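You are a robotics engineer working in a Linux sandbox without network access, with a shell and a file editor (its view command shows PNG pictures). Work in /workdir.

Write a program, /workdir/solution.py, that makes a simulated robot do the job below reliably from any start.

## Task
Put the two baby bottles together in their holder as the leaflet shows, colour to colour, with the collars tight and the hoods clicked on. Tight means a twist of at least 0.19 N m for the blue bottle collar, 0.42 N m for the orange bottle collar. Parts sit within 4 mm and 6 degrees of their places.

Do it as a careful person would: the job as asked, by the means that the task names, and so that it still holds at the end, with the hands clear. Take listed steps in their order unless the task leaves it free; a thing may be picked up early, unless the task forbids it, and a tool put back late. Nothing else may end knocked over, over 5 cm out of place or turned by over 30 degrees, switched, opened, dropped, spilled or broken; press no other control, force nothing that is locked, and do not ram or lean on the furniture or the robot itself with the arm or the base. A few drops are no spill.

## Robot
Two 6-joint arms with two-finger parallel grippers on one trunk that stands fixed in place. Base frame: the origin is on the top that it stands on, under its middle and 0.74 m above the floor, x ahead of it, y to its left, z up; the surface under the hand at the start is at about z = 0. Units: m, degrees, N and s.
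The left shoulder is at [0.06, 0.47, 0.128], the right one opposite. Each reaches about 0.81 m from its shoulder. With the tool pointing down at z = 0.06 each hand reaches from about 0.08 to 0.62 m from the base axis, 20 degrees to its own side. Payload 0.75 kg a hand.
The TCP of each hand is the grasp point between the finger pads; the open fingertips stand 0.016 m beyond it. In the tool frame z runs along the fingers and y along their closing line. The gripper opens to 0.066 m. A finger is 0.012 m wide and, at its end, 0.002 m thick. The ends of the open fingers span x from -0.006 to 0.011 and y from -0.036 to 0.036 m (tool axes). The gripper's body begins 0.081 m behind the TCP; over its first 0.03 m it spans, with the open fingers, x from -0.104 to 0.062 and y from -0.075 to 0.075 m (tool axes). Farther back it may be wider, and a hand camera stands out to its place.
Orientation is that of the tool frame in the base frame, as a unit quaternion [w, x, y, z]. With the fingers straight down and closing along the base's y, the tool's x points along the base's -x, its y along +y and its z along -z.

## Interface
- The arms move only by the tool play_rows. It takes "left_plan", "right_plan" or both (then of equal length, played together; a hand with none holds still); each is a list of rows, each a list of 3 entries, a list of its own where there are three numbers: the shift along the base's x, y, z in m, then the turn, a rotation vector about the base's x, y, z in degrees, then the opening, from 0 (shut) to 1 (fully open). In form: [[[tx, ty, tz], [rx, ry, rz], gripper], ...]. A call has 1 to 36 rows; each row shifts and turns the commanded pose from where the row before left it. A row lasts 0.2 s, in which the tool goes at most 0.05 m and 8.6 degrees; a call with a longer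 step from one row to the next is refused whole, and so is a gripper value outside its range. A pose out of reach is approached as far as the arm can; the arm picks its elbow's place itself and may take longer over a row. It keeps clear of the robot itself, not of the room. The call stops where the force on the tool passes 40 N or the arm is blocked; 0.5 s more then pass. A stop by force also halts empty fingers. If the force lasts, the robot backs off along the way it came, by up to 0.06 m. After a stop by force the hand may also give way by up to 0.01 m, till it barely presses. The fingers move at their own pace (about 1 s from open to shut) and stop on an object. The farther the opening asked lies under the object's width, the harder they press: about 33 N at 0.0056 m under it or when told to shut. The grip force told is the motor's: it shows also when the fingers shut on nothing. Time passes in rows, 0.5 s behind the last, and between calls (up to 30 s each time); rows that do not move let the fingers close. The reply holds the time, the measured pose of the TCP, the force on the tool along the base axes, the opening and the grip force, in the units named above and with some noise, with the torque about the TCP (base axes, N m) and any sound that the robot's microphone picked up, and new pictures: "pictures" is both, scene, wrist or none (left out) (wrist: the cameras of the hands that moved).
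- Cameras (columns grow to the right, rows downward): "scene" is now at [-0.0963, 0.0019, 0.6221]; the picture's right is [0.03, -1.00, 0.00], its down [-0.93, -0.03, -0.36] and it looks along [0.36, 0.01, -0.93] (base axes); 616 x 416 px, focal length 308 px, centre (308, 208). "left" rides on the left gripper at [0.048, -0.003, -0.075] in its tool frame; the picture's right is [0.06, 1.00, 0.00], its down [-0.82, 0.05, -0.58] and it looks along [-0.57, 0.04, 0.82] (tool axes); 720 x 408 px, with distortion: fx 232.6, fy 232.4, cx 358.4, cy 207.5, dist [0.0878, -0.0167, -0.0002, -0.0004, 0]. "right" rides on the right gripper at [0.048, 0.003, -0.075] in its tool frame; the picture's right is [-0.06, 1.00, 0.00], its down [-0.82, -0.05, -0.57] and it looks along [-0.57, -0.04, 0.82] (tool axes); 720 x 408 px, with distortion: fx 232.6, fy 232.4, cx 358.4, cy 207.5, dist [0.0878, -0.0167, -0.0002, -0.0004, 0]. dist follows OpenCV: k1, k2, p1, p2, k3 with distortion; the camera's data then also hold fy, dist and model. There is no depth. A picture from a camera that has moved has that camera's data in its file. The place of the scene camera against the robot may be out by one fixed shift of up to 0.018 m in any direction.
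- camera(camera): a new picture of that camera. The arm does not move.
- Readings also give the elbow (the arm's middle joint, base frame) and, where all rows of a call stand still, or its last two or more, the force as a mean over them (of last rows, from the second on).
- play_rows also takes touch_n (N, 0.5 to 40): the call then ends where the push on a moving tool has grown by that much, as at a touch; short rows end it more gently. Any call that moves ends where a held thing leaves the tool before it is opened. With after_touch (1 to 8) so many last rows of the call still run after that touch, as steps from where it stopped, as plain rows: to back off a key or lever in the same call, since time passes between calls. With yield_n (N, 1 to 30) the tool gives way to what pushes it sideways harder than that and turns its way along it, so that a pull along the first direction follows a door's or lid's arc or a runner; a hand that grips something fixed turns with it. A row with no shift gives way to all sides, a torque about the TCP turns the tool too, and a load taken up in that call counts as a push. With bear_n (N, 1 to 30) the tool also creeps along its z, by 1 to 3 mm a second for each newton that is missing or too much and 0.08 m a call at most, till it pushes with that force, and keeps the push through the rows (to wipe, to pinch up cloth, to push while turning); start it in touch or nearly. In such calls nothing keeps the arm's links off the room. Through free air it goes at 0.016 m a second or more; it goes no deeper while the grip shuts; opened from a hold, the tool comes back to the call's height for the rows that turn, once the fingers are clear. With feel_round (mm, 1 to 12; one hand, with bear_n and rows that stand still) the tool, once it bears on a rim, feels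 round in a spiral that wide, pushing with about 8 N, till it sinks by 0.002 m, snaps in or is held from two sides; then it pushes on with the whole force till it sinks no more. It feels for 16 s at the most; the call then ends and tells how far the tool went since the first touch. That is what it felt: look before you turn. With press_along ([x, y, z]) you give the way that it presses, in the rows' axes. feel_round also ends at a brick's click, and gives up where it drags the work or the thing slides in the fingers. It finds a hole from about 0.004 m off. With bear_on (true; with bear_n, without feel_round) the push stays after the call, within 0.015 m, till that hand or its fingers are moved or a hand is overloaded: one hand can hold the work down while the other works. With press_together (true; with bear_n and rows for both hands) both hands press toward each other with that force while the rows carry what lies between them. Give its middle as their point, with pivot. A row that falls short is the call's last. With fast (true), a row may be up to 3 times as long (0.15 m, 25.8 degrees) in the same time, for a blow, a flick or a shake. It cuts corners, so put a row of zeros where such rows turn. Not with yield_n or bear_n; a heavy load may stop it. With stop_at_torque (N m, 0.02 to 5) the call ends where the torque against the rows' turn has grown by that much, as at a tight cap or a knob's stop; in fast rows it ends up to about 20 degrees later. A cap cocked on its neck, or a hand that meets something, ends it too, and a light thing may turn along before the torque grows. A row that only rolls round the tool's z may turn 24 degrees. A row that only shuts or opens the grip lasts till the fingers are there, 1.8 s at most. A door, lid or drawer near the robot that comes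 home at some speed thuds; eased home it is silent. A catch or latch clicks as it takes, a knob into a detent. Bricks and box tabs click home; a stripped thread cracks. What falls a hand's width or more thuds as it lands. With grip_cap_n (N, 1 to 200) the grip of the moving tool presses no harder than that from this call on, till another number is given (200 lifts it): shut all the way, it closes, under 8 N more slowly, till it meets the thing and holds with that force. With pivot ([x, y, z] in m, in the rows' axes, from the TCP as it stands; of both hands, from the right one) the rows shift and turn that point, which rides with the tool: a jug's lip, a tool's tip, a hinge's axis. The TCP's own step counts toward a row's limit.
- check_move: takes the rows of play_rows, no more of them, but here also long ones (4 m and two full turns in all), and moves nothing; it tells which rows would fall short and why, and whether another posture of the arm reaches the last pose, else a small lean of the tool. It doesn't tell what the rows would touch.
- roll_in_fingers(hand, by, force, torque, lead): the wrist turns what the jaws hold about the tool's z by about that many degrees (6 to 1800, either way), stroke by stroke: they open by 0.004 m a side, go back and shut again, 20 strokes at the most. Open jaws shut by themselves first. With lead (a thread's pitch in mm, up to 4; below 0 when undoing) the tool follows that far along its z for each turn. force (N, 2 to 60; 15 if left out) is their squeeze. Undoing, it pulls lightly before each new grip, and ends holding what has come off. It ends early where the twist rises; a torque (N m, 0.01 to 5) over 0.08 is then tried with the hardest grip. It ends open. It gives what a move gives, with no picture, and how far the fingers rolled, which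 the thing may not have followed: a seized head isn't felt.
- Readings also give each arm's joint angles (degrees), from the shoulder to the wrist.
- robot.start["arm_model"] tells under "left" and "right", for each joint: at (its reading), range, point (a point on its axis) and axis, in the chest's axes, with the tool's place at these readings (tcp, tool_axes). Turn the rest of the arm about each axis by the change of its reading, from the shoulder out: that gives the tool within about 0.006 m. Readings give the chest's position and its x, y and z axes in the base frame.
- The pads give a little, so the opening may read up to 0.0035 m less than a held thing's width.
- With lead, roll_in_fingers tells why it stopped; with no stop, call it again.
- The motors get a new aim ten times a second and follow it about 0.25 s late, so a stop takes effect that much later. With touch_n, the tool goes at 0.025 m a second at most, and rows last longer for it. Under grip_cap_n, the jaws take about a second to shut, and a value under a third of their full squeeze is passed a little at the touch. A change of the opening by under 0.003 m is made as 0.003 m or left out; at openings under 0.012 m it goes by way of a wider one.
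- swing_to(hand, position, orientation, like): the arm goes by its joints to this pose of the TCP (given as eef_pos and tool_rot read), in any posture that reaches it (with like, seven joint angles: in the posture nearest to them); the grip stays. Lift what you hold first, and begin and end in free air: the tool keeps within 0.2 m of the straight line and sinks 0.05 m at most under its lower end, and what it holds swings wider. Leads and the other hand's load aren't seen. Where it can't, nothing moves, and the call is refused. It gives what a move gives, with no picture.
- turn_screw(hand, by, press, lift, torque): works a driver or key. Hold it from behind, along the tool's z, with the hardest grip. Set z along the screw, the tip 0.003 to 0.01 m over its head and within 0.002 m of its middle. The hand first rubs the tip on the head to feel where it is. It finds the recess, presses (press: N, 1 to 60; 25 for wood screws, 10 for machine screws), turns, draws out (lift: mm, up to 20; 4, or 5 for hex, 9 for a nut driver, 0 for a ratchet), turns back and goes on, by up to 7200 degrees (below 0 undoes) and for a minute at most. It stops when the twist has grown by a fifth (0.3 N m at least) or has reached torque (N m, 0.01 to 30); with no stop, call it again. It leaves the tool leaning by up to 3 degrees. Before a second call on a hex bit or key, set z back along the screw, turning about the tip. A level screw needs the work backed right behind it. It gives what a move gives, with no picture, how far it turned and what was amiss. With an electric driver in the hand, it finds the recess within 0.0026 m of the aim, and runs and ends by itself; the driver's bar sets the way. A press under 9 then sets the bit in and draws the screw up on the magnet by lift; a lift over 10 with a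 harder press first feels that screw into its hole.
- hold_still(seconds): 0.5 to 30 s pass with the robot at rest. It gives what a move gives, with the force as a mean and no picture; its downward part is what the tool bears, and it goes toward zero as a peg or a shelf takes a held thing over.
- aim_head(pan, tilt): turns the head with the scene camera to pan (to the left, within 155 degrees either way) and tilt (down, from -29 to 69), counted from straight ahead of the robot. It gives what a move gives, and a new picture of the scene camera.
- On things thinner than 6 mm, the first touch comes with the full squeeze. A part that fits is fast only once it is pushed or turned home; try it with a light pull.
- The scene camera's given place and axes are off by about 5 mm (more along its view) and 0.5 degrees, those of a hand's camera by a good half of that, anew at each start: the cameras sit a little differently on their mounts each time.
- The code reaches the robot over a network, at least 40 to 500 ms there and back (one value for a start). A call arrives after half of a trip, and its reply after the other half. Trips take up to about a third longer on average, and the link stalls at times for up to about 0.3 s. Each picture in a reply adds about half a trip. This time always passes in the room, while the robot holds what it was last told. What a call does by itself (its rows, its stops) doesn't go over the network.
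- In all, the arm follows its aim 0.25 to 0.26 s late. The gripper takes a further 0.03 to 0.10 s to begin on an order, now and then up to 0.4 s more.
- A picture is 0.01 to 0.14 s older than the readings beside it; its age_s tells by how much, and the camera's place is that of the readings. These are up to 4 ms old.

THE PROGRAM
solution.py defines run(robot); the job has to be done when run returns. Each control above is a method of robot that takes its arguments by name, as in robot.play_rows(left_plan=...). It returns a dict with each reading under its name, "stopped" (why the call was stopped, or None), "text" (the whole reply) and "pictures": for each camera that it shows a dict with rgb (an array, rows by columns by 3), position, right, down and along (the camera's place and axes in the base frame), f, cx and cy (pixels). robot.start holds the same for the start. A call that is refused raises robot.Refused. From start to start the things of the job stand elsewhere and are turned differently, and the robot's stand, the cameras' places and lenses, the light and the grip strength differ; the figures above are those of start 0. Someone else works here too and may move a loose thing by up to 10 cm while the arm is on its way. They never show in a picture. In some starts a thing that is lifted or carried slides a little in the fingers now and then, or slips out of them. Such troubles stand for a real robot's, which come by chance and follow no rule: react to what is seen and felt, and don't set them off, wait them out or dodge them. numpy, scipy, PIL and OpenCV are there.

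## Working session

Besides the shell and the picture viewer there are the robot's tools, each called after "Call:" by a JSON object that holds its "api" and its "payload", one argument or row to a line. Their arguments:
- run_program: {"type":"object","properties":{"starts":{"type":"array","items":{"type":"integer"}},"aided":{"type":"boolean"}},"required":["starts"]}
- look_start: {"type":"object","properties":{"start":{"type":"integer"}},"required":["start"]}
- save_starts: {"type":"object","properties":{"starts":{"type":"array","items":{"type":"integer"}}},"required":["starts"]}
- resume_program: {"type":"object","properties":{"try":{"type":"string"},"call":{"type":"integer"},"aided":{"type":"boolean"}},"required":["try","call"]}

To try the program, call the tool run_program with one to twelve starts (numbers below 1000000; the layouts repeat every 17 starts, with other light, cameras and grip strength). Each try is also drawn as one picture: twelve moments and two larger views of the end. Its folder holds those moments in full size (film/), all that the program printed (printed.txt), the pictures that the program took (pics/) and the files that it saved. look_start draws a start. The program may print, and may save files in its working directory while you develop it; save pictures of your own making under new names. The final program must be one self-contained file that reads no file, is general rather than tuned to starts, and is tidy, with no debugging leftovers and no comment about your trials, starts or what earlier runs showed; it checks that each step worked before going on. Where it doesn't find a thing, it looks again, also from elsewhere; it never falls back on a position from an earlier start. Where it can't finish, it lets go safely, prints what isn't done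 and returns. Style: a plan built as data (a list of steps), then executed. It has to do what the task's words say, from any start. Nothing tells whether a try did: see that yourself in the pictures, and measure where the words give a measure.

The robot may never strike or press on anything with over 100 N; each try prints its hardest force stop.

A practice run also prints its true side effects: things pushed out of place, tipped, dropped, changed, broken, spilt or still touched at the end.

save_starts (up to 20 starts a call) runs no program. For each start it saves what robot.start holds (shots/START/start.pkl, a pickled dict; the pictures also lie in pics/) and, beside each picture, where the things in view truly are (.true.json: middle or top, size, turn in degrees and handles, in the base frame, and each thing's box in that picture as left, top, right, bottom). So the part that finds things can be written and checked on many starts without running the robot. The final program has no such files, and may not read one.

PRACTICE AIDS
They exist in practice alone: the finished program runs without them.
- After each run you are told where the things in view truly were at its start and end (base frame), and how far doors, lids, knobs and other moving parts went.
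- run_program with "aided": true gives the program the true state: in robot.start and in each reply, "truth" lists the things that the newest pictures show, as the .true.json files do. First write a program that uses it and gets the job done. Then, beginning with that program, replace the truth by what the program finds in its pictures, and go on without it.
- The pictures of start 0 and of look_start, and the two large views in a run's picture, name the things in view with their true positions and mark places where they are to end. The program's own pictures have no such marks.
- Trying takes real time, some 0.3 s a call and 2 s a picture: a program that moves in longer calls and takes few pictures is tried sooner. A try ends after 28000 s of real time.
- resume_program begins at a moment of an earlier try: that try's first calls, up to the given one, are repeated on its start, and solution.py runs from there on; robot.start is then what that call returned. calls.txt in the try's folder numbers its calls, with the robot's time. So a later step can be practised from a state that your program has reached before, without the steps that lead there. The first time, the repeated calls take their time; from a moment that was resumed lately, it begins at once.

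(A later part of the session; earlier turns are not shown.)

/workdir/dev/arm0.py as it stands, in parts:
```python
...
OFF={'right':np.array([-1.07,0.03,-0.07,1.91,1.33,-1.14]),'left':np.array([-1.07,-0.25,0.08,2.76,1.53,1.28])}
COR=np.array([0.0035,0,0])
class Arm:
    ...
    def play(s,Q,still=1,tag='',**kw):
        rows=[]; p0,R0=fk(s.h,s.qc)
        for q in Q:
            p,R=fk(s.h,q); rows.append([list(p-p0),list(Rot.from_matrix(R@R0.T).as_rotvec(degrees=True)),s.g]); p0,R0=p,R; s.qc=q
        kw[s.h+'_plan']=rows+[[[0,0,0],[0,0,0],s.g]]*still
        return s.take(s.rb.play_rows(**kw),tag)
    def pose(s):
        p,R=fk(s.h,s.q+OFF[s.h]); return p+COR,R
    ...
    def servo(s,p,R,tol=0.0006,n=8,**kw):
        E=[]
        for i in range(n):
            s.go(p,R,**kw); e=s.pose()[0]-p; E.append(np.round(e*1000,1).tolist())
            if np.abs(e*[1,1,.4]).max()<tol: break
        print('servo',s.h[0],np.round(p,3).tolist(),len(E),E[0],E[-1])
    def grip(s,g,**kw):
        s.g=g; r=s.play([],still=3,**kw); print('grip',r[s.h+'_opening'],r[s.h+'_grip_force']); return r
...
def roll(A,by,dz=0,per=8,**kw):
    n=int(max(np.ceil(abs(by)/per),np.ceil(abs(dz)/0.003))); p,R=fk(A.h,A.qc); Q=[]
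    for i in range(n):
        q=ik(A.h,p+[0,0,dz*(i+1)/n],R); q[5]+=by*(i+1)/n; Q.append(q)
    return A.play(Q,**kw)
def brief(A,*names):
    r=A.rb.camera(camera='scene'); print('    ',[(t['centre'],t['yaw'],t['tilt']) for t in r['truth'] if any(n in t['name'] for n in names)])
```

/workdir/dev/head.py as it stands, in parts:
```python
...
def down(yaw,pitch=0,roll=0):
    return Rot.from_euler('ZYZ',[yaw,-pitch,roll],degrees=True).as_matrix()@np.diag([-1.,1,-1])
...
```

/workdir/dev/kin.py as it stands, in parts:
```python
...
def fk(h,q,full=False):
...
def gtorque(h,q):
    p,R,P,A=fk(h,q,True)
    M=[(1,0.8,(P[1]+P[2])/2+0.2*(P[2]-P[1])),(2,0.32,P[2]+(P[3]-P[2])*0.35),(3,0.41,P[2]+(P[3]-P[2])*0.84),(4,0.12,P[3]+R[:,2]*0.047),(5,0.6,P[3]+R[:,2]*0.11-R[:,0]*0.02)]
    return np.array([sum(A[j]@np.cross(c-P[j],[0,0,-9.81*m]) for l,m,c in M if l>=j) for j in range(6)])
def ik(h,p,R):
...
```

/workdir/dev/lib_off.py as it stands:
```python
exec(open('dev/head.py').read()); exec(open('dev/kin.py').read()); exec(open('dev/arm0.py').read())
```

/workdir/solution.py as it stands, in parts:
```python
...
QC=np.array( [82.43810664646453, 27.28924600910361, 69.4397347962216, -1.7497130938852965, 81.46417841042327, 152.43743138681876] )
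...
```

```bash
cd /workdir && ls dev runs shots && cat dev/head.py dev/kin.py dev/arm0.py
```

```text
dev:
arm0.py
ba0.py
ba1.py
ba2.py
colors.py
exp1.py
exp2.py
exp3.py
exp4.py
exp5.py
exp6.py
exp7.py
exp8.py
exp9.py
head.py
kin.py
lib_off.py
lp.py
mont.py
qc.py
vis0.py

runs:
002_start1
003_start0
004_start0
005_start0
006_start0
007_start0
007_start20
008_start0
009_start0
010_start0
011_start0
012_start0
013_start0

shots:
0
1
10
11
12
13
14
15
16
2
3
4
5
6
7
8
9
import numpy as np, pickle, os, time
from scipy.spatial.transform import Rotation as Rot
LOG=[]
def q2R(q): return Rot.from_quat([q[1],q[2],q[3],q[0]]).as_matrix()
def down(yaw,pitch=0,roll=0):
    return Rot.from_euler('ZYZ',[yaw,-pitch,roll],degrees=True).as_matrix()@np.diag([-1.,1,-1])
class X:
    def __init__(s,robot):
        s.robot=robot; s.r=st=robot.start
        s.cmd={h:[np.array(st[h+'_eef_pos']),q2R(st[h+'_tool_rot'])] for h in ('left','right')}
        s.g={'left':1,'right':1}
    def go(s,h,p,R,g=None,pic=None,tag='',step=0.03,still=2,quiet=False,**kw):
        cmd=s.cmd
        if g is None: g=s.g[h]
        s.g[h]=g
        p=np.array(p,float)
        d=p-cmd[h][0]; rv=Rot.from_matrix(R@cmd[h][1].T).as_rotvec(degrees=True)
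        n=int(max(1,np.ceil(np.linalg.norm(d)/step),np.ceil(np.linalg.norm(rv)/8)))
        rows=[[list(d/n),list(rv/n),g]]*n+[[[0,0,0],[0,0,0],g]]*still
        kw[h+'_plan']=rows
        if pic: kw['pictures']=pic
        s.r=r=s.robot.play_rows(**kw)
        cmd[h]=[p,R]
        e=np.array(r[h+'_eef_pos'])-p; er=Rot.from_matrix(q2R(r[h+'_tool_rot'])@R.T).as_rotvec(degrees=True)
        if not quiet: print(len(LOG),tag,h[0],np.round(p,4),'err',np.round(e*1000,1),np.round(er,1),r['stopped'],r[h+'_force'])
        LOG.append((tag,h,p,R,r))
        return r
def run(robot):
    try: main(X(robot))
    finally: pickle.dump(LOG,open('log.pkl','wb'))
import numpy as np
def rx(a): c,s=np.cos(a),np.sin(a); return np.array([[1,0,0],[0,c,-s],[0,s,c]])
def ry(a): c,s=np.cos(a),np.sin(a); return np.array([[c,0,s],[0,1,0],[-s,0,c]])
def rz(a): c,s=np.cos(a),np.sin(a); return np.array([[c,-s,0],[s,c,0],[0,0,1]])
SIDE={'left':1,'right':-1}
def fk(h,q,full=False):
    s=-SIDE[h]; q=np.radians(q)
    p0=np.array([0.06,-s*0.47,0.128])
    R1=rz(s*q[0]); R2=R1@ry(q[1]); p2=p0+R2@[0.05955,0,0.3]
    R3=R2@ry(q[2]-np.pi/2); p3=p2+R3[:,0]*0.3
    R4=R3@rx(s*q[3]); R5=R4@ry(q[4]); R6=R5@rx(s*q[5])
    p=p3+R6[:,0]*0.1997; R=R6@ry(np.pi/2)
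    if full: return p,R,np.array([p0,p0,p2,p3,p3,p3]),np.array([[0,0,s],R1[:,1],R1[:,1],s*R3[:,0],R4[:,1],s*R6[:,0]])
    return p,R
def q6(r,h): q=r[h+'_joint angles']; return np.array(q[:2]+q[3:],float)
def gtorque(h,q):
    p,R,P,A=fk(h,q,True)
    M=[(1,0.8,(P[1]+P[2])/2+0.2*(P[2]-P[1])),(2,0.32,P[2]+(P[3]-P[2])*0.35),(3,0.41,P[2]+(P[3]-P[2])*0.84),(4,0.12,P[3]+R[:,2]*0.047),(5,0.6,P[3]+R[:,2]*0.11-R[:,0]*0.02)]
    return np.array([sum(A[j]@np.cross(c-P[j],[0,0,-9.81*m]) for l,m,c in M if l>=j) for j in range(6)])
def ik(h,p,R):
    s=-SIDE[h]; w=p-0.1997*R[:,2]-[0.06,-s*0.47,0.128]
    a=np.arctan2(w[1],w[0]); r=np.hypot(w[0],w[1]); d=np.hypot(r,w[2]); L1=np.hypot(0.05955,0.3); b=np.arctan2(0.05955,0.3)
    c=(d*d-L1*L1-0.09)/(0.6*L1)
    if abs(c)>1: return None
    e=np.arccos(c); q2=np.arctan2(r,w[2])-np.arctan2(0.3*np.sin(e),L1+0.3*np.cos(e))-b; q3=e+b
    M=(rz(a)@ry(q2+q3-np.pi/2)).T@R@ry(-np.pi/2)
    return np.degrees([s*a,q2,q3,s*np.arctan2(M[1,0],-M[2,0]),np.arccos(np.clip(M[0,0],-1,1)),s*np.arctan2(M[0,1],M[0,2])])
np.set_printoptions(precision=2,suppress=True,linewidth=200)
def fine_q(r,h):
    q=q6(r,h); p,R,P,A=fk(h,q,True); J=np.c_[np.cross(A,p-P)*1000*np.pi/180,A].T
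    e=np.r_[(np.array(r[h+'_eef_pos'])-p)*1000,Rot.from_matrix(q2R(r[h+'_tool_rot'])@R.T).as_rotvec(degrees=True)]
    W=np.diag(1/np.array([.08]*3+[.04]*3)**2)
    return q+np.linalg.solve(J.T@W@J+np.eye(6)/.04**2,J.T@W@e)
def quat(R): q=Rot.from_matrix(R).as_quat(); return [q[3],q[0],q[1],q[2]]
def extra(r): return [x for x in r['text'].split('\n') if not x.startswith(('left_','right_','time_s','chest','head','left joints','right joints','pictures','stops so'))]
BAND=np.array([0.08,0.6,0.27,0.13,0.22,0.1])
OFF={'right':np.array([-1.07,0.03,-0.07,1.91,1.33,-1.14]),'left':np.array([-1.07,-0.25,0.08,2.76,1.53,1.28])}
COR=np.array([0.0035,0,0])
class Arm:
    def __init__(s,rb,h):
        s.rb=rb;s.h=h;s.r=r=rb.start; s.q=fine_q(r,h); s.b=np.zeros((2,6)); s.g=1 if r[h+'_grip_force']<2 else 0
        s.qc=s.q-np.array([0,.15,.15,0,0,0])*gtorque(h,s.q)
    def sync(s):
        p,R=fk(s.h,s.qc); s.take(s.rb.swing_to(hand=s.h,position=list(p),orientation=quat(R)))
    def take(s,r,tag=''):
        s.r=r; s.q=fine_q(r,s.h); LOG.append((tag,s.h,*fk(s.h,s.qc),r))
        if extra(r): print('   !!',len(LOG),extra(r))
        if 'commanded pose is now' in r['text']: s.qc=s.q.copy()
        return r
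    def play(s,Q,still=1,tag='',**kw):
        rows=[]; p0,R0=fk(s.h,s.qc)
        for q in Q:
            p,R=fk(s.h,q); rows.append([list(p-p0),list(Rot.from_matrix(R@R0.T).as_rotvec(degrees=True)),s.g]); p0,R0=p,R; s.qc=q
        kw[s.h+'_plan']=rows+[[[0,0,0],[0,0,0],s.g]]*still
        return s.take(s.rb.play_rows(**kw),tag)
    def pose(s):
        p,R=fk(s.h,s.q+OFF[s.h]); return p+COR,R
    def lag(s,q,d):
        t=gtorque(s.h,q); band=np.array([.1,.15+.085*t[1],.25,.14,.2,.1])
        return np.array([0,.15,.15,0,0,0])*t-d*band+s.b[0]*(1+d)/2+s.b[1]*(1-d)/2
    def go(s,p,R,step=0.025,relax=True,**kw):
        p=np.array(p,float); p0,R0=s.pose(); rv=Rot.from_matrix(R@R0.T).as_rotvec()
        n=int(max(1,np.ceil(np.linalg.norm(p-p0)/step),np.ceil(np.degrees(np.linalg.norm(rv))/6)))
        Q=[]; ql=s.q; d=np.zeros(6)
        for u in np.arange(1,n+1)/n:
            q=ik(s.h,p0+(p-p0)*u-COR,Rot.from_rotvec(rv*u).as_matrix()@R0)-OFF[s.h]
            m=np.abs(q-ql)>0.05; d=np.where(m,np.sign(q-ql),d); ql=np.where(m,q,ql)
            Q.append(ql-s.lag(ql,d))
        if relax: Q+=[Q[-1],Q[-1],ql-s.lag(ql,d*0.3)]
        r=s.play(Q,**kw)
        if relax and not r['stopped']:
            e=np.clip(s.q-ql,-.4,.4)*0.35; s.b[0]+=e*(d>0); s.b[1]+=e*(d<0)
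        return r
    def servo(s,p,R,tol=0.0006,n=8,**kw):
        E=[]
        for i in range(n):
            s.go(p,R,**kw); e=s.pose()[0]-p; E.append(np.round(e*1000,1).tolist())
            if np.abs(e*[1,1,.4]).max()<tol: break
        print('servo',s.h[0],np.round(p,3).tolist(),len(E),E[0],E[-1])
    def grip(s,g,**kw):
        s.g=g; r=s.play([],still=3,**kw); print('grip',r[s.h+'_opening'],r[s.h+'_grip_force']); return r
    def look(s,*names,tag=''):
        r=s.play([],still=2,pictures='both',tag=tag)
        T=[t for t in r['truth'] if any(n in t['name'] for n in names)]
        print('look',len(LOG)-1,tag,np.round(s.pose()[0],4).tolist(),r[s.h+'_mean force'],[(t['name'],t['centre'],t['yaw'],t['tilt']) for t in T])
        return T
def run(robot):
    try: main(robot,Arm(robot,'left'),Arm(robot,'right'))
    finally: pickle.dump(LOG,open('log.pkl','wb'))

def near(T,xy): return min(T,key=lambda t:np.hypot(*(np.array(t['centre'][:2])-xy)))
def park(A): A.go([0.22,0.33*SIDE[A.h],0.28],down(-50*SIDE[A.h]))
def pick(A,name,xy,z,top,yaw,cap=200,g0=1):
    D=down(yaw); A.g=g0
    A.go(list(xy)+[0.22],D); A.servo(list(xy)+[top+0.025],D,tol=0.001); A.servo(list(xy)+[z],D,step=0.01); A.look(name)
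    A.grip(0,grip_cap_n=cap); A.look(name,tag='gripped'); A.go(list(xy)+[0.22],D)
def align(A,name,xy,z,yaw):
    D=down(yaw); xy=np.array(xy); A.go(list(xy)+[max(z,0.21)],D); A.servo(list(xy)+[z+0.004],D,tol=0.001)
    t=near(A.look(name),xy); aim=xy-(t['centre'][:2]-A.pose()[0][:2])
    A.servo(list(aim)+[z],D); t=near(A.look(name),xy); aim2=xy-(t['centre'][:2]-A.pose()[0][:2])
    return list((aim+aim2)/2)
def lower(A,aim,zs,yaw,fmax=14):
    for z in zs:
        r=A.go(aim+[z],down(yaw),step=0.003,relax=False,still=2); print('  low',round(z,4),(A.pose()[0]-(aim+[0]))*1000,r.get(A.h+'_mean force'))
        if r['stopped'] or r[A.h+'_force'][2]>fmax: break
def leave(A,name,yaw,g=1):
    A.servo(A.pose()[0]+[0,0,0.0005],down(yaw),n=1,relax=False); A.grip(g); p=A.pose()[0]; A.go(p+[0,0,0.05],down(yaw),step=0.01); A.look(name,'holder','baby',tag='left'); A.go([p[0],p[1],0.22],down(yaw))
def roll(A,by,dz=0,per=8,**kw):
    n=int(max(np.ceil(abs(by)/per),np.ceil(abs(dz)/0.003))); p,R=fk(A.h,A.qc); Q=[]
    for i in range(n):
        q=ik(A.h,p+[0,0,dz*(i+1)/n],R); q[5]+=by*(i+1)/n; Q.append(q)
    return A.play(Q,**kw)
def brief(A,*names):
    r=A.rb.camera(camera='scene'); print('    ',[(t['centre'],t['yaw'],t['tilt']) for t in r['truth'] if any(n in t['name'] for n in names)])
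```

```bash
cd /workdir && cat dev/vis0.py dev/ba0.py dev/ba2.py dev/lp.py dev/qc.py; ls -t dev/exp*.py | head -3
```

```text
import numpy as np, cv2
from scipy.spatial.transform import Rotation as Rot
from scipy import ndimage
def q2R(q): return Rot.from_quat([q[1],q[2],q[3],q[0]]).as_matrix()
def rv2R(v): return Rot.from_rotvec(v).as_matrix()
def R2rv(R): return Rot.from_matrix(R).as_rotvec()
def Rz(d): return rv2R([0,0,np.radians(d)])
# profiles run counter-clockwise in (r, z), mm
PROF={
 'collar':[(21,0),(25,0),(25,12),(22,12),(22,17),(15.5,17),(15.5,15),(21,15)],
 'teat':[(0,0),(19,0),(19,2),(15,2),(14,12),(12,20),(5.5,26),(5,30),(5.5,38),(3.5,41),(0,41)],
 'hood':[(0,0),(25,0),(25,22),(22,36),(16,44),(0,44)],
 'socket':[(28.5,6),(31,6),(31,30),(28.5,30)],
 'ring':[(19.5,47),(26,47),(26,50),(19.5,50)],
 'band':[(26.9,60),(27.2,60),(27.2,76),(26.9,76)],
 'bottle':[(0,0),(27,0),(27,92),(18,100),(18,115),(0,115)],
}
PROF={k:np.array(v,float)/1000 for k,v in PROF.items()}
HUE={'blue':(215,25,0.25),'orange':(24,11,0.42),'yellow':(40,11,0.24),'green':(123,40,0.13)}
class Cam:
    def __init__(s,p):
        s.pos=np.array(p['position'],float); R=np.array([p['right'],p['down'],p['along']],float).T
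        u,_,v=np.linalg.svd(R); s.R=u@v
        s.f=np.array([p['f'],p.get('fy',p['f'])]); s.c=np.array([p['cx'],p['cy']])-0.5
        s.k=np.array(p.get('dist',np.zeros(5)),float); s.rgb=p['rgb']; s.h,s.w=s.rgb.shape[:2]
    def proj(s,P,pos=None,R=None):
        q=(P-(s.pos if pos is None else pos))@(s.R if R is None else R)
        z=np.maximum(q[...,2],1e-4); x=q[...,0]/z; y=q[...,1]/z; r2=np.minimum(x*x+y*y,4.5); k=s.k
        g=1+k[0]*r2+k[1]*r2*r2
        return np.stack([x*g+2*k[2]*x*y+k[3]*(r2+2*x*x),y*g+k[2]*(r2+2*y*y)+2*k[3]*x*y],-1)*s.f+s.c
    def rays(s,uv):
        K=np.array([[s.f[0],0,s.c[0]],[0,s.f[1],s.c[1]],[0,0,1]])
        n=cv2.undistortPointsIter(np.asarray(uv,float).reshape(-1,1,2),K,s.k,None,None,(3,30,1e-6)).reshape(-1,2)
        return np.c_[n,np.ones(len(n))]@s.R.T
    def prep(s):
        im=s.rgb.astype(np.float32)
        px=im[::4,::4].reshape(-1,3); px=px[px.mean(1)>70]
        sat=np.ptp(px,axis=1)/px.max(1); px=px[sat<0.25]
        w=np.median(px/px.mean(1,keepdims=True),0)
        s.im=im/w
        hsv=cv2.cvtColor(cv2.GaussianBlur(s.im,(0,0),0.7)/255,cv2.COLOR_RGB2HSV)
        s.mask={c:(np.abs(hsv[...,0]-h)<dh)&(hsv[...,1]>sm)&(hsv[...,1]*hsv[...,2]>0.06) for c,(h,dh,sm) in HUE.items()}
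        s.ycc=cv2.cvtColor(s.im,cv2.COLOR_RGB2YCrCb)*np.float32([1,2,2])
def hit(prof,o,d):
    """Least t>0 at which o+t*d meets the turned profile."""
    a=prof; b=np.roll(prof,-1,0); dr=b[:,0]-a[:,0]; dz=b[:,1]-a[:,1]
    best=np.full(len(d),np.inf)
    with np.errstate(all='ignore'):
        for i in range(len(a)):
            if a[i,0]==0 and b[i,0]==0: continue
            if abs(dz[i])<1e-6:
                t=(a[i,1]-o[2])/d[:,2]; r=np.hypot(o[0]+t*d[:,0],o[1]+t*d[:,1])
                ok=(t>0)&((r-a[i,0])*(r-b[i,0])<=0); best=np.where(ok,np.minimum(best,t),best)
                continue
            m=dr[i]/dz[i]; r0=a[i,0]+m*(o[2]-a[i,1]); r1=m*d[:,2]
            A=d[:,0]**2+d[:,1]**2-r1**2; B=o[0]*d[:,0]+o[1]*d[:,1]-r0*r1; C=o[0]**2+o[1]**2-r0**2
            D=np.sqrt(B*B-A*C)
            for t in((-B-D)/A,(-B+D)/A):
                u=(o[2]+t*d[:,2]-a[i,1])/dz[i]
                ok=(t>0)&(u>=0)&(u<=1); best=np.where(ok,np.minimum(best,t),best)
    return best
def pts(prof,seg,u,th):
    q=prof[seg]*(1-u[:,None])+prof[(seg+1)%len(prof)]*u[:,None]
    return np.c_[q[:,0]*np.cos(th),q[:,0]*np.sin(th),q[:,1]]
def outline(prof,e,step,band=False):
    b=np.roll(prof,-1,0); d=b-prof; L=np.hypot(*d.T); n=np.c_[d[:,1],-d[:,0]]/L[:,None]
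    rho=np.hypot(e[0],e[1]); ph=np.arctan2(e[1],e[0]); S=[];U=[];TH=[];N=[]
    for j,(r,z) in enumerate(prof):
        if r>0:
            th=np.linspace(-np.pi,np.pi,max(8,int(2*np.pi*r/step)),endpoint=False)
            f0,f1=[n[i,0]*(rho*np.cos(th)-r)+n[i,1]*(e[2]-z) for i in(j-1,j)]
            k=f0*f1<0
            w=np.abs(f1)[:,None]*n[j-1]+np.abs(f0)[:,None]*n[j]
            if band:
                k=(rho*np.cos(th)-r>0.003)&(j in(1,2))
                w=np.c_[-(e[2]-z)*np.ones_like(th),rho*np.cos(th)-r]*(1 if j==2 else -1)
            th=th[k];w=w[k]; S+=[j]*len(th);U+=[0]*len(th);TH+=list(th+ph);N+=list(w)
        if abs(n[j,0])>1e-3 and r+b[j,0]>0 and not(band and j!=1):
            c=(r-n[j,1]*(e[2]-z)/n[j,0])/rho
            if abs(c)<1:
                m=int(L[j]*rho/np.linalg.norm(e-[0,0,z])/step+0.5)
                for sg in(-1,1):
                    S+=[j]*m;U+=list((np.arange(m)+.5)/max(m,1));TH+=[ph+sg*np.arccos(c)]*m;N+=[n[j]]*m
    S=np.array(S,int);U=np.array(U,float);TH=np.array(TH);N=np.array(N).reshape(-1,2)
    N=np.c_[N[:,0]*np.cos(TH),N[:,0]*np.sin(TH),N[:,1]]
    return S,U,TH,N/np.linalg.norm(N,axis=1,keepdims=True)
class Thing:
    def __init__(s,kind,col,pos,R=None): s.kind=kind;s.col=col;s.pos=np.array(pos,float);s.R=np.eye(3) if R is None else R
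def samp(im,uv):
    return cv2.remap(im,uv[...,0].astype(np.float32),uv[...,1].astype(np.float32),cv2.INTER_LINEAR,borderMode=cv2.BORDER_REPLICATE)
def visible(cam,t,things,px=3):
    prof=PROF[t.kind]; e=(cam.pos-t.pos)@t.R
    dist=np.linalg.norm(e-[0,0,prof[:,1].mean()]); pix=dist/cam.f[0]
    S,U,TH,N=outline(prof,e,px*pix,t.kind=='band')
    P=pts(prof,S,U,TH); W=P@t.R.T+t.pos; NW=N@t.R.T
    uv=cam.proj(W)
    ray=W-cam.pos; T=np.cross(NW,ray); T/=np.linalg.norm(T,axis=1,keepdims=True)
    t2=cam.proj(W+T*1e-5)-uv; n2=np.c_[t2[:,1],-t2[:,0]]; n2/=np.linalg.norm(n2,axis=1,keepdims=True)+1e-12
    n2*=np.sign(((cam.proj(W+NW*1e-5)-uv)*n2).sum(1))[:,None]
    ok=(uv>4).all(1)&(uv<[cam.w-5,cam.h-5]).all(1)&(ray@cam.R[:,2]>0.42*np.linalg.norm(ray,axis=1))
    if t.kind!='band':
        for g in(0.3,2.5): ok&=np.isinf(hit(prof,e,P+N*pix*g-e))
    for o in things:
        if o is t: continue
        h=hit(PROF['bottle' if o.kind=='band' else o.kind],(cam.pos-o.pos)@o.R,(ray+NW*pix*2)@o.R)
        ok&=np.isinf(h)
    return dict(S=S[ok],U=U[ok],TH=TH[ok],uv=uv[ok],n=n2[ok])
def search(cam,col,uv,n,rng):
    s=np.arange(-rng-3,rng+3.01,0.5); G=uv[:,None]+n[:,None]*s[None,:,None]
    m=samp(cam.mask[col].astype(np.float32),G); c=samp(cam.ycc,G)
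    i=np.arange(6,len(s)-6)
    d=c[:,i-5]-c[:,i+5]; d/=np.linalg.norm(d,axis=2,keepdims=True)+1e-6
    g=((c[:,i-2]-c[:,i+2])*d).sum(2)
    gate=np.maximum(m[:,i-3],m[:,i-5])*(1-m[:,i+6])
    sc=g*gate*np.exp(-0.5*(s[i]/rng)**2)
    k=sc.argmax(1); r=np.arange(len(uv)); ok=(sc[r,k]>10)&(k>0)&(k<len(i)-1)
    j=k[:,None]+6+np.arange(-4,5)
    pr=(c[r[:,None],j]*d[r,k][:,None]).sum(2); gr=np.maximum(pr[:,:-1]-pr[:,1:],0)**2
    off=s[k+6]+(gr*(np.arange(-4,4)+.5)*.5).sum(1)/(gr.sum(1)+1e-6)
    ok&=c[r,k+12,0]>45
    return off,ok
def things_from(truth):
    T=[]
    for t in truth:
        n=t['name']; c=np.array(t['centre']); c[2]=t['foot_top_z'][0]; col=n.split()[0]
        if n=='bottle holder':
            for sg in(-1,1): T.append(Thing('socket','green',c+Rz(t['yaw'])[:,0]*0.06*sg))
        elif 'teat' in n: T.append(Thing('teat','yellow',c))
        elif 'baby' in n: T.append(Thing('band',col,c))
        elif n.split()[-1] in('ring','collar','hood'): T.append(Thing(n.split()[-1],col,c))
    return T
def draw(cam,things,out,sc=2,meas=None):
    im=cv2.resize(cam.rgb,None,fx=sc,fy=sc,interpolation=cv2.INTER_CUBIC)
    for t in things:
        for u in visible(cam,t,things)['uv']: cv2.circle(im,tuple(np.round(((u+.5)*sc-.5)*16).astype(int)),12,(255,0,255),-1,cv2.LINE_AA,4)
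    if out: cv2.imwrite(out,im[...,::-1])
    return im
import sys,pickle; sys.path.insert(0,'dev')
from vis0 import *
from scipy.optimize import least_squares
np.set_printoptions(precision=2,suppress=True,linewidth=200)
def measure(cam,things,rng):
    M=[]
    for k,t in enumerate(things):
        v=visible(cam,t,things)
        if len(v['uv'])<6: continue
        off,ok=search(cam,t.col,v['uv'],v['n'],rng)
        v['m']=v['uv']+v['n']*off[:,None]
        if ok.sum()>5: M.append((k,{a:b[ok] for a,b in v.items()}))
    return M
def fitcam(cam,things):
    p0,R0=cam.pos.copy(),cam.R.copy(); x=np.zeros(6)
    for rng in(25,15,8,4,3,3):
        M=measure(cam,things,rng)
        if not M: return None
        W=np.vstack([pts(PROF[things[k].kind],v['S'],v['U'],v['TH'])+things[k].pos for k,v in M]); m=np.vstack([v['m'] for k,v in M]); n=np.vstack([v['n'] for k,v in M])
        f=lambda x:np.r_[((cam.proj(W,p0+x[:3]/1000,rv2R(np.radians(x[3:]))@R0)-m)*n).sum(1),x[:3]/20*rng/3,x[3:]/20]
        r=least_squares(f,x,loss='cauchy',f_scale=rng/5); x=r.x
        cam.pos=p0+x[:3]/1000; cam.R=rv2R(np.radians(x[3:]))@R0
    return x,len(M),len(m),np.median(np.abs(r.fun))
if __name__=='__main__':
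    L=pickle.load(open(sys.argv[1]+'/log.pkl','rb'))
    things=things_from(L[0][4]['truth']); ims=[]
    for i,(tag,h,p,R,r) in enumerate(L):
        if h not in r.get('pictures',{}): continue
        cam=Cam(r['pictures'][h]); cam.prep()
        print(i,h,p,fitcam(cam,things),r[h+'_joint angles'])
        draw(cam,things,f'tmp/f{i}.png')
import sys,pickle; sys.path.insert(0,'dev')
from kin import *
np.set_printoptions(precision=2,suppress=True,linewidth=200)
V,PROF,T=pickle.load(open('tmp/ba1.pkl','rb'))
for h in('right','left'):
    sd=np.r_[np.full(6,2.),np.full(3,2.),np.full(3,.3),[.3,.3,1,1]]
    H=np.diag(1/sd**2); b=np.zeros(len(sd)); L=[]
    for id,hh,q,p0,R0,x,Hc in V:
        if hh!=h: continue
        p,R,P,A=fk(h,q,True); J=np.c_[np.cross(A,p0-P)*1000*np.pi/180,A].T; t=gtorque(h,q)
        M=np.zeros((6,6)); M[:3,:3]=R; M[3:,3:]=R
        B=np.c_[J,M,J[:,1:5]*t[1:5]]
        W=np.linalg.inv(np.linalg.inv(Hc)+np.diag([.2]*3+[.05]*3)**2)
        H+=B.T@W@B; b+=B.T@W@x; L.append((id,B,x,t))
    s=np.linalg.solve(H,b); print(h,s,'\n',np.sqrt(np.diag(np.linalg.inv(H))))
    for id,B,x,t in L: print(id,x-B@s,t[1:5])
import sys,pickle,glob
from PIL import Image,ImageDraw
# usage: lp.py run idx[:cam] ... [-k l,t,r,b] [-s scale] [-c cols]
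import argparse
a=argparse.ArgumentParser();a.add_argument('run');a.add_argument('ids',nargs='+');a.add_argument('-c',type=int,default=2);a.add_argument('-s',type=float,default=1);a.add_argument('-k',default=None)
a=a.parse_args()
L=pickle.load(open(glob.glob(f'runs/{a.run}*')[0]+'/log.pkl','rb')); ims=[]
for s in a.ids:
    i,*c=s.split(':'); l=L[int(i)]; im=Image.fromarray(l[4]['pictures'][c[0] if c else l[1]]['rgb'])
    if a.k: im=im.crop(tuple(map(int,a.k.split(','))))
    im=im.resize((int(im.width*a.s),int(im.height*a.s)),Image.BICUBIC); ImageDraw.Draw(im).text((3,3),s,fill=(255,255,0)); ims.append(im)
w=max(i.width for i in ims);h=max(i.height for i in ims)
M=Image.new('RGB',(w*min(a.c,len(ims)),h*((len(ims)+a.c-1)//a.c)))
for k,i in enumerate(ims): M.paste(i,((k%a.c)*w,(k//a.c)*h))
M.save('tmp/m.png')
import sys,glob
exec(open('dev/lib_off.py').read())
L=pickle.load(open(glob.glob('runs/%s*'%sys.argv[1])[0]+'/log.pkl','rb')); l=L[int(sys.argv[2])]; print('QC=np.array(',ik(l[1],l[2],l[3]).tolist(),')')
dev/exp9.py
dev/exp8.py
dev/exp7.py
```

```bash
cd /workdir && cat dev/exp9.py; cat dev/lib_off.py; tail -60 runs/013_start0/printed.txt; tail -5 runs/013_start0/calls.txt; ls runs/013_start0
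```

```text
QC=np.array( [82.43810664646453, 27.28924600910361, 69.4397347962216, -1.7497130938852965, 81.46417841042327, 152.43743138681876] )
def main(rb,L,R):
    A=R; n='blue bottle collar'; A.qc=QC
    def back(up):
        roll(A,0.1,up); A.grip(1); a=(A.q[5]+150)/2; roll(A,-a); roll(A,-a); A.servo([0.1373,0.015,0.1325],A.pose()[1]); A.grip(0); brief(A,n,'blue baby','holder')
    def turn(a,dz=0):
        r=roll(A,a,dz,per=5,still=2,stop_at_torque=0.7); print(r['right_ft_torque'][2],r.get('right_mean force'),round((A.qc-A.q)[5],2),A.pose()[0]*1000,end=''); brief(A,n,'blue baby')
    back(0.004); roll(A,0.1,-0.008)
    for k in range(10): turn(30,-0.0002)
    back(0.009); roll(A,0.1,-0.008)
    for k in range(4):
        for j in range(3): turn(20)
        roll(A,0.1,-0.004)
exec(open('dev/head.py').read()); exec(open('dev/kin.py').read()); exec(open('dev/arm0.py').read())
grip 0.0659 0.1
servo r [0.137, 0.015, 0.132] 1 [0.5, -0.0, -0.3] [0.5, -0.0, -0.3]
grip 0.0486 33.4
     [([0.133, -0.048, 0.015], -91.0, 0), ([0.134, 0.011, 0.064], 174.0, 0), ([0.134, 0.011, 0.125], 90.0, 0)]
0.08 [1.33, 7.38, 8.97] 0.67 [139.27  15.84 131.79]     [([0.135, 0.013, 0.063], 174.0, 0), ([0.135, 0.013, 0.124], 60.0, 0)]
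0.07 [0.01, -4.44, 5.1] 0.43 [139.55  15.2  131.4 ]     [([0.135, 0.013, 0.063], 173.0, 0), ([0.135, 0.013, 0.123], 30.0, 0)]
0.07 [-1.23, -10.5, 2.56] 0.44 [139.37  14.64 131.11]     [([0.135, 0.014, 0.064], 173.0, 0), ([0.135, 0.014, 0.123], 0.0, 0)]
0.03 [-1.47, -12.5, 1.59] 0.64 [138.97  14.69 131.09]     [([0.135, 0.014, 0.064], 172.0, 1), ([0.135, 0.015, 0.123], -30.0, 1)]
0.01 [0.5, 0.61, 7.53] 0.76 [138.55  15.09 130.89]     [([0.135, 0.014, 0.064], 172.0, 1), ([0.136, 0.016, 0.123], -60.0, 1)]
0.04 [-0.24, -1.05, 5.63] 0.76 [138.29  15.29 130.58]     [([0.136, 0.014, 0.064], 171.0, 1), ([0.137, 0.015, 0.123], -90.0, 1)]
0.05 [-0.36, -1.77, 5.91] 0.64 [138.06  15.13 130.23]     [([0.136, 0.014, 0.064], 170.0, 1), ([0.137, 0.014, 0.122], -120.0, 2)]
0.0 [-0.17, -1.12, 5.25] 0.67 [137.57  15.02 129.93]     [([0.136, 0.013, 0.064], 169.0, 1), ([0.137, 0.013, 0.122], -150.0, 1)]
0.06 [-0.42, -5.87, 1.78] 0.45 [137.47  15.04 129.62]     [([0.136, 0.013, 0.064], 166.0, 1), ([0.137, 0.012, 0.122], 180.0, 1)]
0.04 [-0.49, -3.62, 2.74] 0.61 [138.    15.19 129.53]     [([0.136, 0.012, 0.064], 149.0, 1), ([0.137, 0.011, 0.121], 150.0, 1)]
grip 0.0655 0.0
servo r [0.137, 0.015, 0.132] 2 [0.6, 1.0, 1.1] [0.4, -0.6, 1.1]
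grip 0.0486 33.4
     [([0.133, -0.047, 0.015], -91.0, 0), ([0.136, 0.013, 0.064], 148.0, 0), ([0.136, 0.013, 0.121], 149.0, 0)]
0.06 [0.8, 6.61, 9.23] 0.71 [138.97  15.63 133.84]     [([0.136, 0.014, 0.064], 147.0, 1), ([0.137, 0.014, 0.121], 129.0, 1)]
0.06 [-0.03, 0.72, 5.97] 0.51 [138.5   15.25 133.68]     [([0.136, 0.014, 0.064], 146.0, 1), ([0.137, 0.014, 0.121], 109.0, 1)]
0.03 [-0.35, -1.2, 4.99] 0.54 [138.27  15.07 133.39]     [([0.136, 0.014, 0.064], 146.0, 1), ([0.136, 0.013, 0.121], 89.0, 1)]
0.06 [-0.42, -2.53, 7.69] 0.64 [137.48  15.72 132.59]     [([0.135, 0.014, 0.063], 145.0, 0), ([0.136, 0.014, 0.12], 70.0, 0)]
-0.01 [-0.56, -3.65, 5.86] 0.65 [137.78  15.84 132.33]     [([0.136, 0.014, 0.063], 144.0, 0), ([0.136, 0.014, 0.12], 50.0, 0)]
0.03 [-0.01, -2.19, 6.68] 0.74 [138.01  16.26 132.08]     [([0.136, 0.014, 0.063], 143.0, 0), ([0.136, 0.014, 0.12], 30.0, 0)]
0.04 [0.59, 6.45, 13.74] 0.97 [138.13  16.97 131.74]     [([0.136, 0.015, 0.063], 142.0, 0), ([0.136, 0.015, 0.119], 10.0, 0)]
0.06 [0.72, 4.08, 12.52] 0.74 [138.93  16.89 131.83]     [([0.136, 0.015, 0.064], 141.0, 1), ([0.136, 0.015, 0.119], -10.0, 1)]
0.06 [-0.98, -5.93, 7.91] 0.72 [139.7   16.25 131.65]     [([0.136, 0.014, 0.064], 140.0, 1), ([0.137, 0.014, 0.119], -30.0, 1)]
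0.15 [0.51, 0.58, 14.46] 1.35 [140.65  16.41 131.5 ]     [([0.136, 0.015, 0.064], 139.0, 1), ([0.138, 0.015, 0.119], -50.0, 2)]
0.16 [1.13, 3.33, 16.34] 1.75 [138.94  16.27 130.7 ]     [([0.136, 0.015, 0.063], 132.0, 1), ([0.136, 0.015, 0.119], -69.0, 1)]
0.12 [-0.03, -1.33, 12.53] 1.07 [138.53  16.23 130.3 ]     [([0.136, 0.015, 0.063], 113.0, 0), ([0.136, 0.015, 0.119], -89.0, 0)]
258 456.9 s play_rows
259 457.1 s camera
260 459.1 s play_rows
261 459.2 s camera
262 460.6 s play_rows
calls.txt
film
film.png
log.pkl
pics
printed.txt
solution.py
```

View /workdir/start0/pics/000_scene.png

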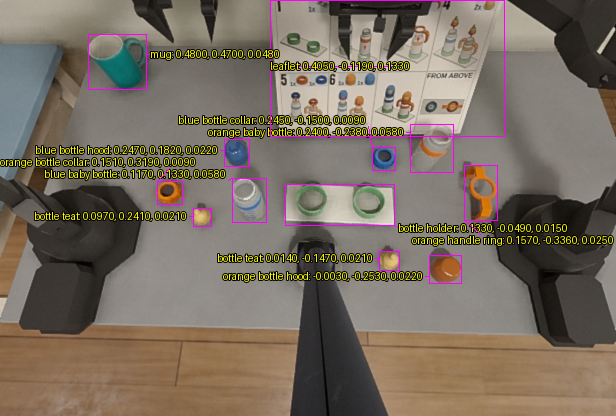

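View /workdir/runs/013_start0/film.png

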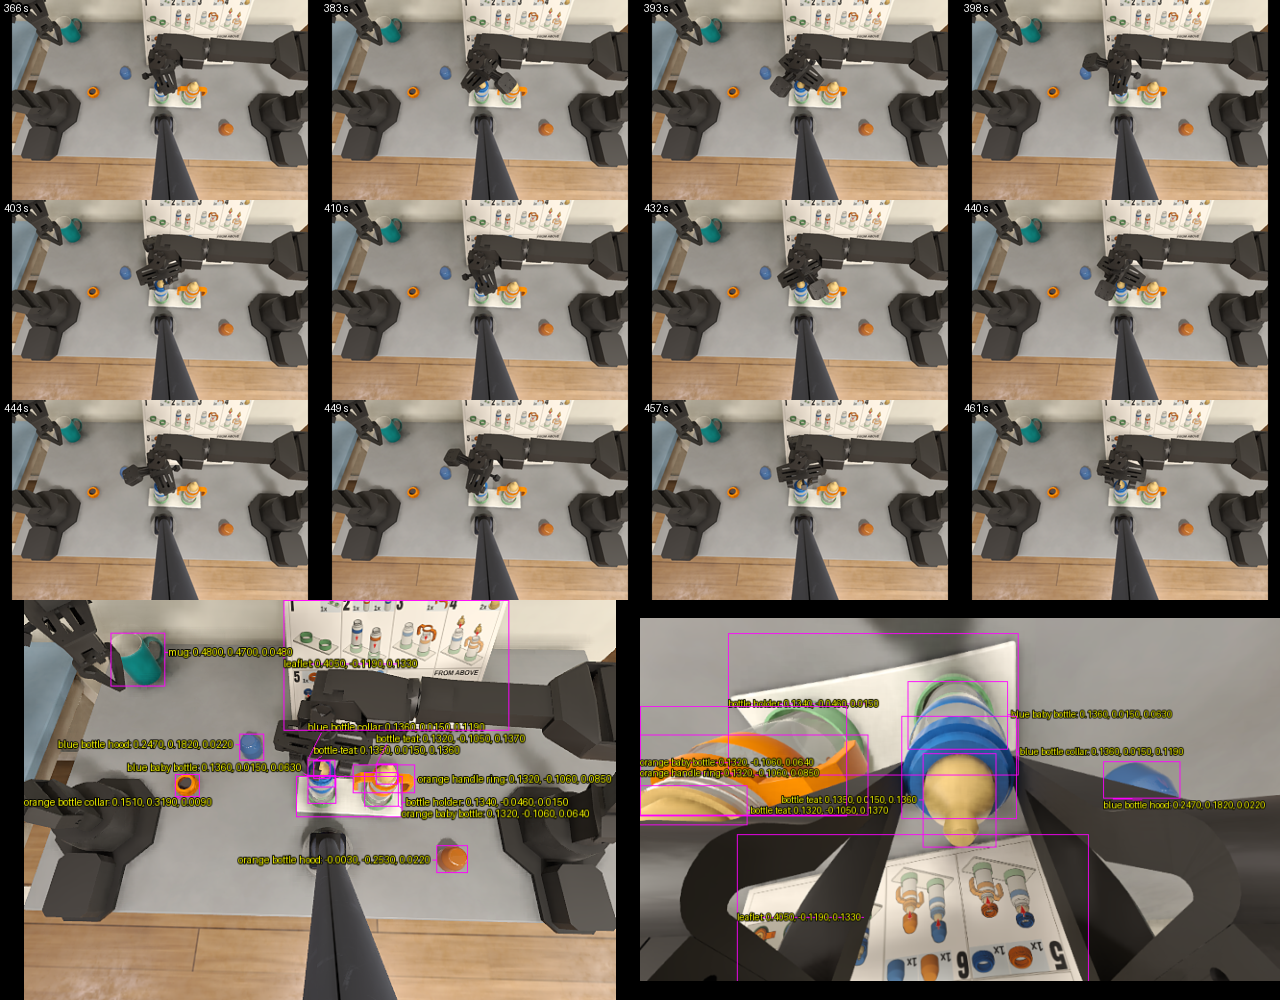

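```bash
cd /workdir && python3 dev/qc.py 013 -1 > dev/exp10.py && cat >> dev/exp10.py <<'EOF'
def push(A,p,F,q6):
    q=ik(A.h,np.array(p)-COR,down(0))-OFF[A.h]; q[5]=q6
    pp,R,P,Ax=fk(A.h,q,True); tau=np.cross(Ax,pp-P)@[0,0,-F]
    return q+np.array([0,.15,.15,0,0,0])*(tau-gtorque(A.h,q))
def main(rb,L,R):
    A=R; n='blue bottle collar'; A.qc=QC; print(A.q,QC)
    p=[0.138,0.016,0.1305]; q6=QC[5]
    A.play([push(A,p,0,q6)],still=2); A.grip(1); a=(A.q[5]+150)/2; roll(A,-a); roll(A,-a); A.servo(p,A.pose()[1]); A.grip(0); q6=A.qc[5]
    for F in (10,17,24,30,35,40,45):
        A.play([push(A,p,F,q6)],still=2)
        for k in range(3):
            r=A.play([push(A,p,F,q6+3*(i+1)) for i in range(4)],still=2); q6+=12
            print(F,r['right_ft_torque'][2],r.get('right_mean force'),(A.qc-A.q),A.pose()[0]*1000,end=''); brief(A,n,'blue baby')
            if r['stopped']: return
EOF
cat dev/head.py dev/kin.py dev/arm0.py dev/exp10.py > solution.py
```

```text
(no output)
```

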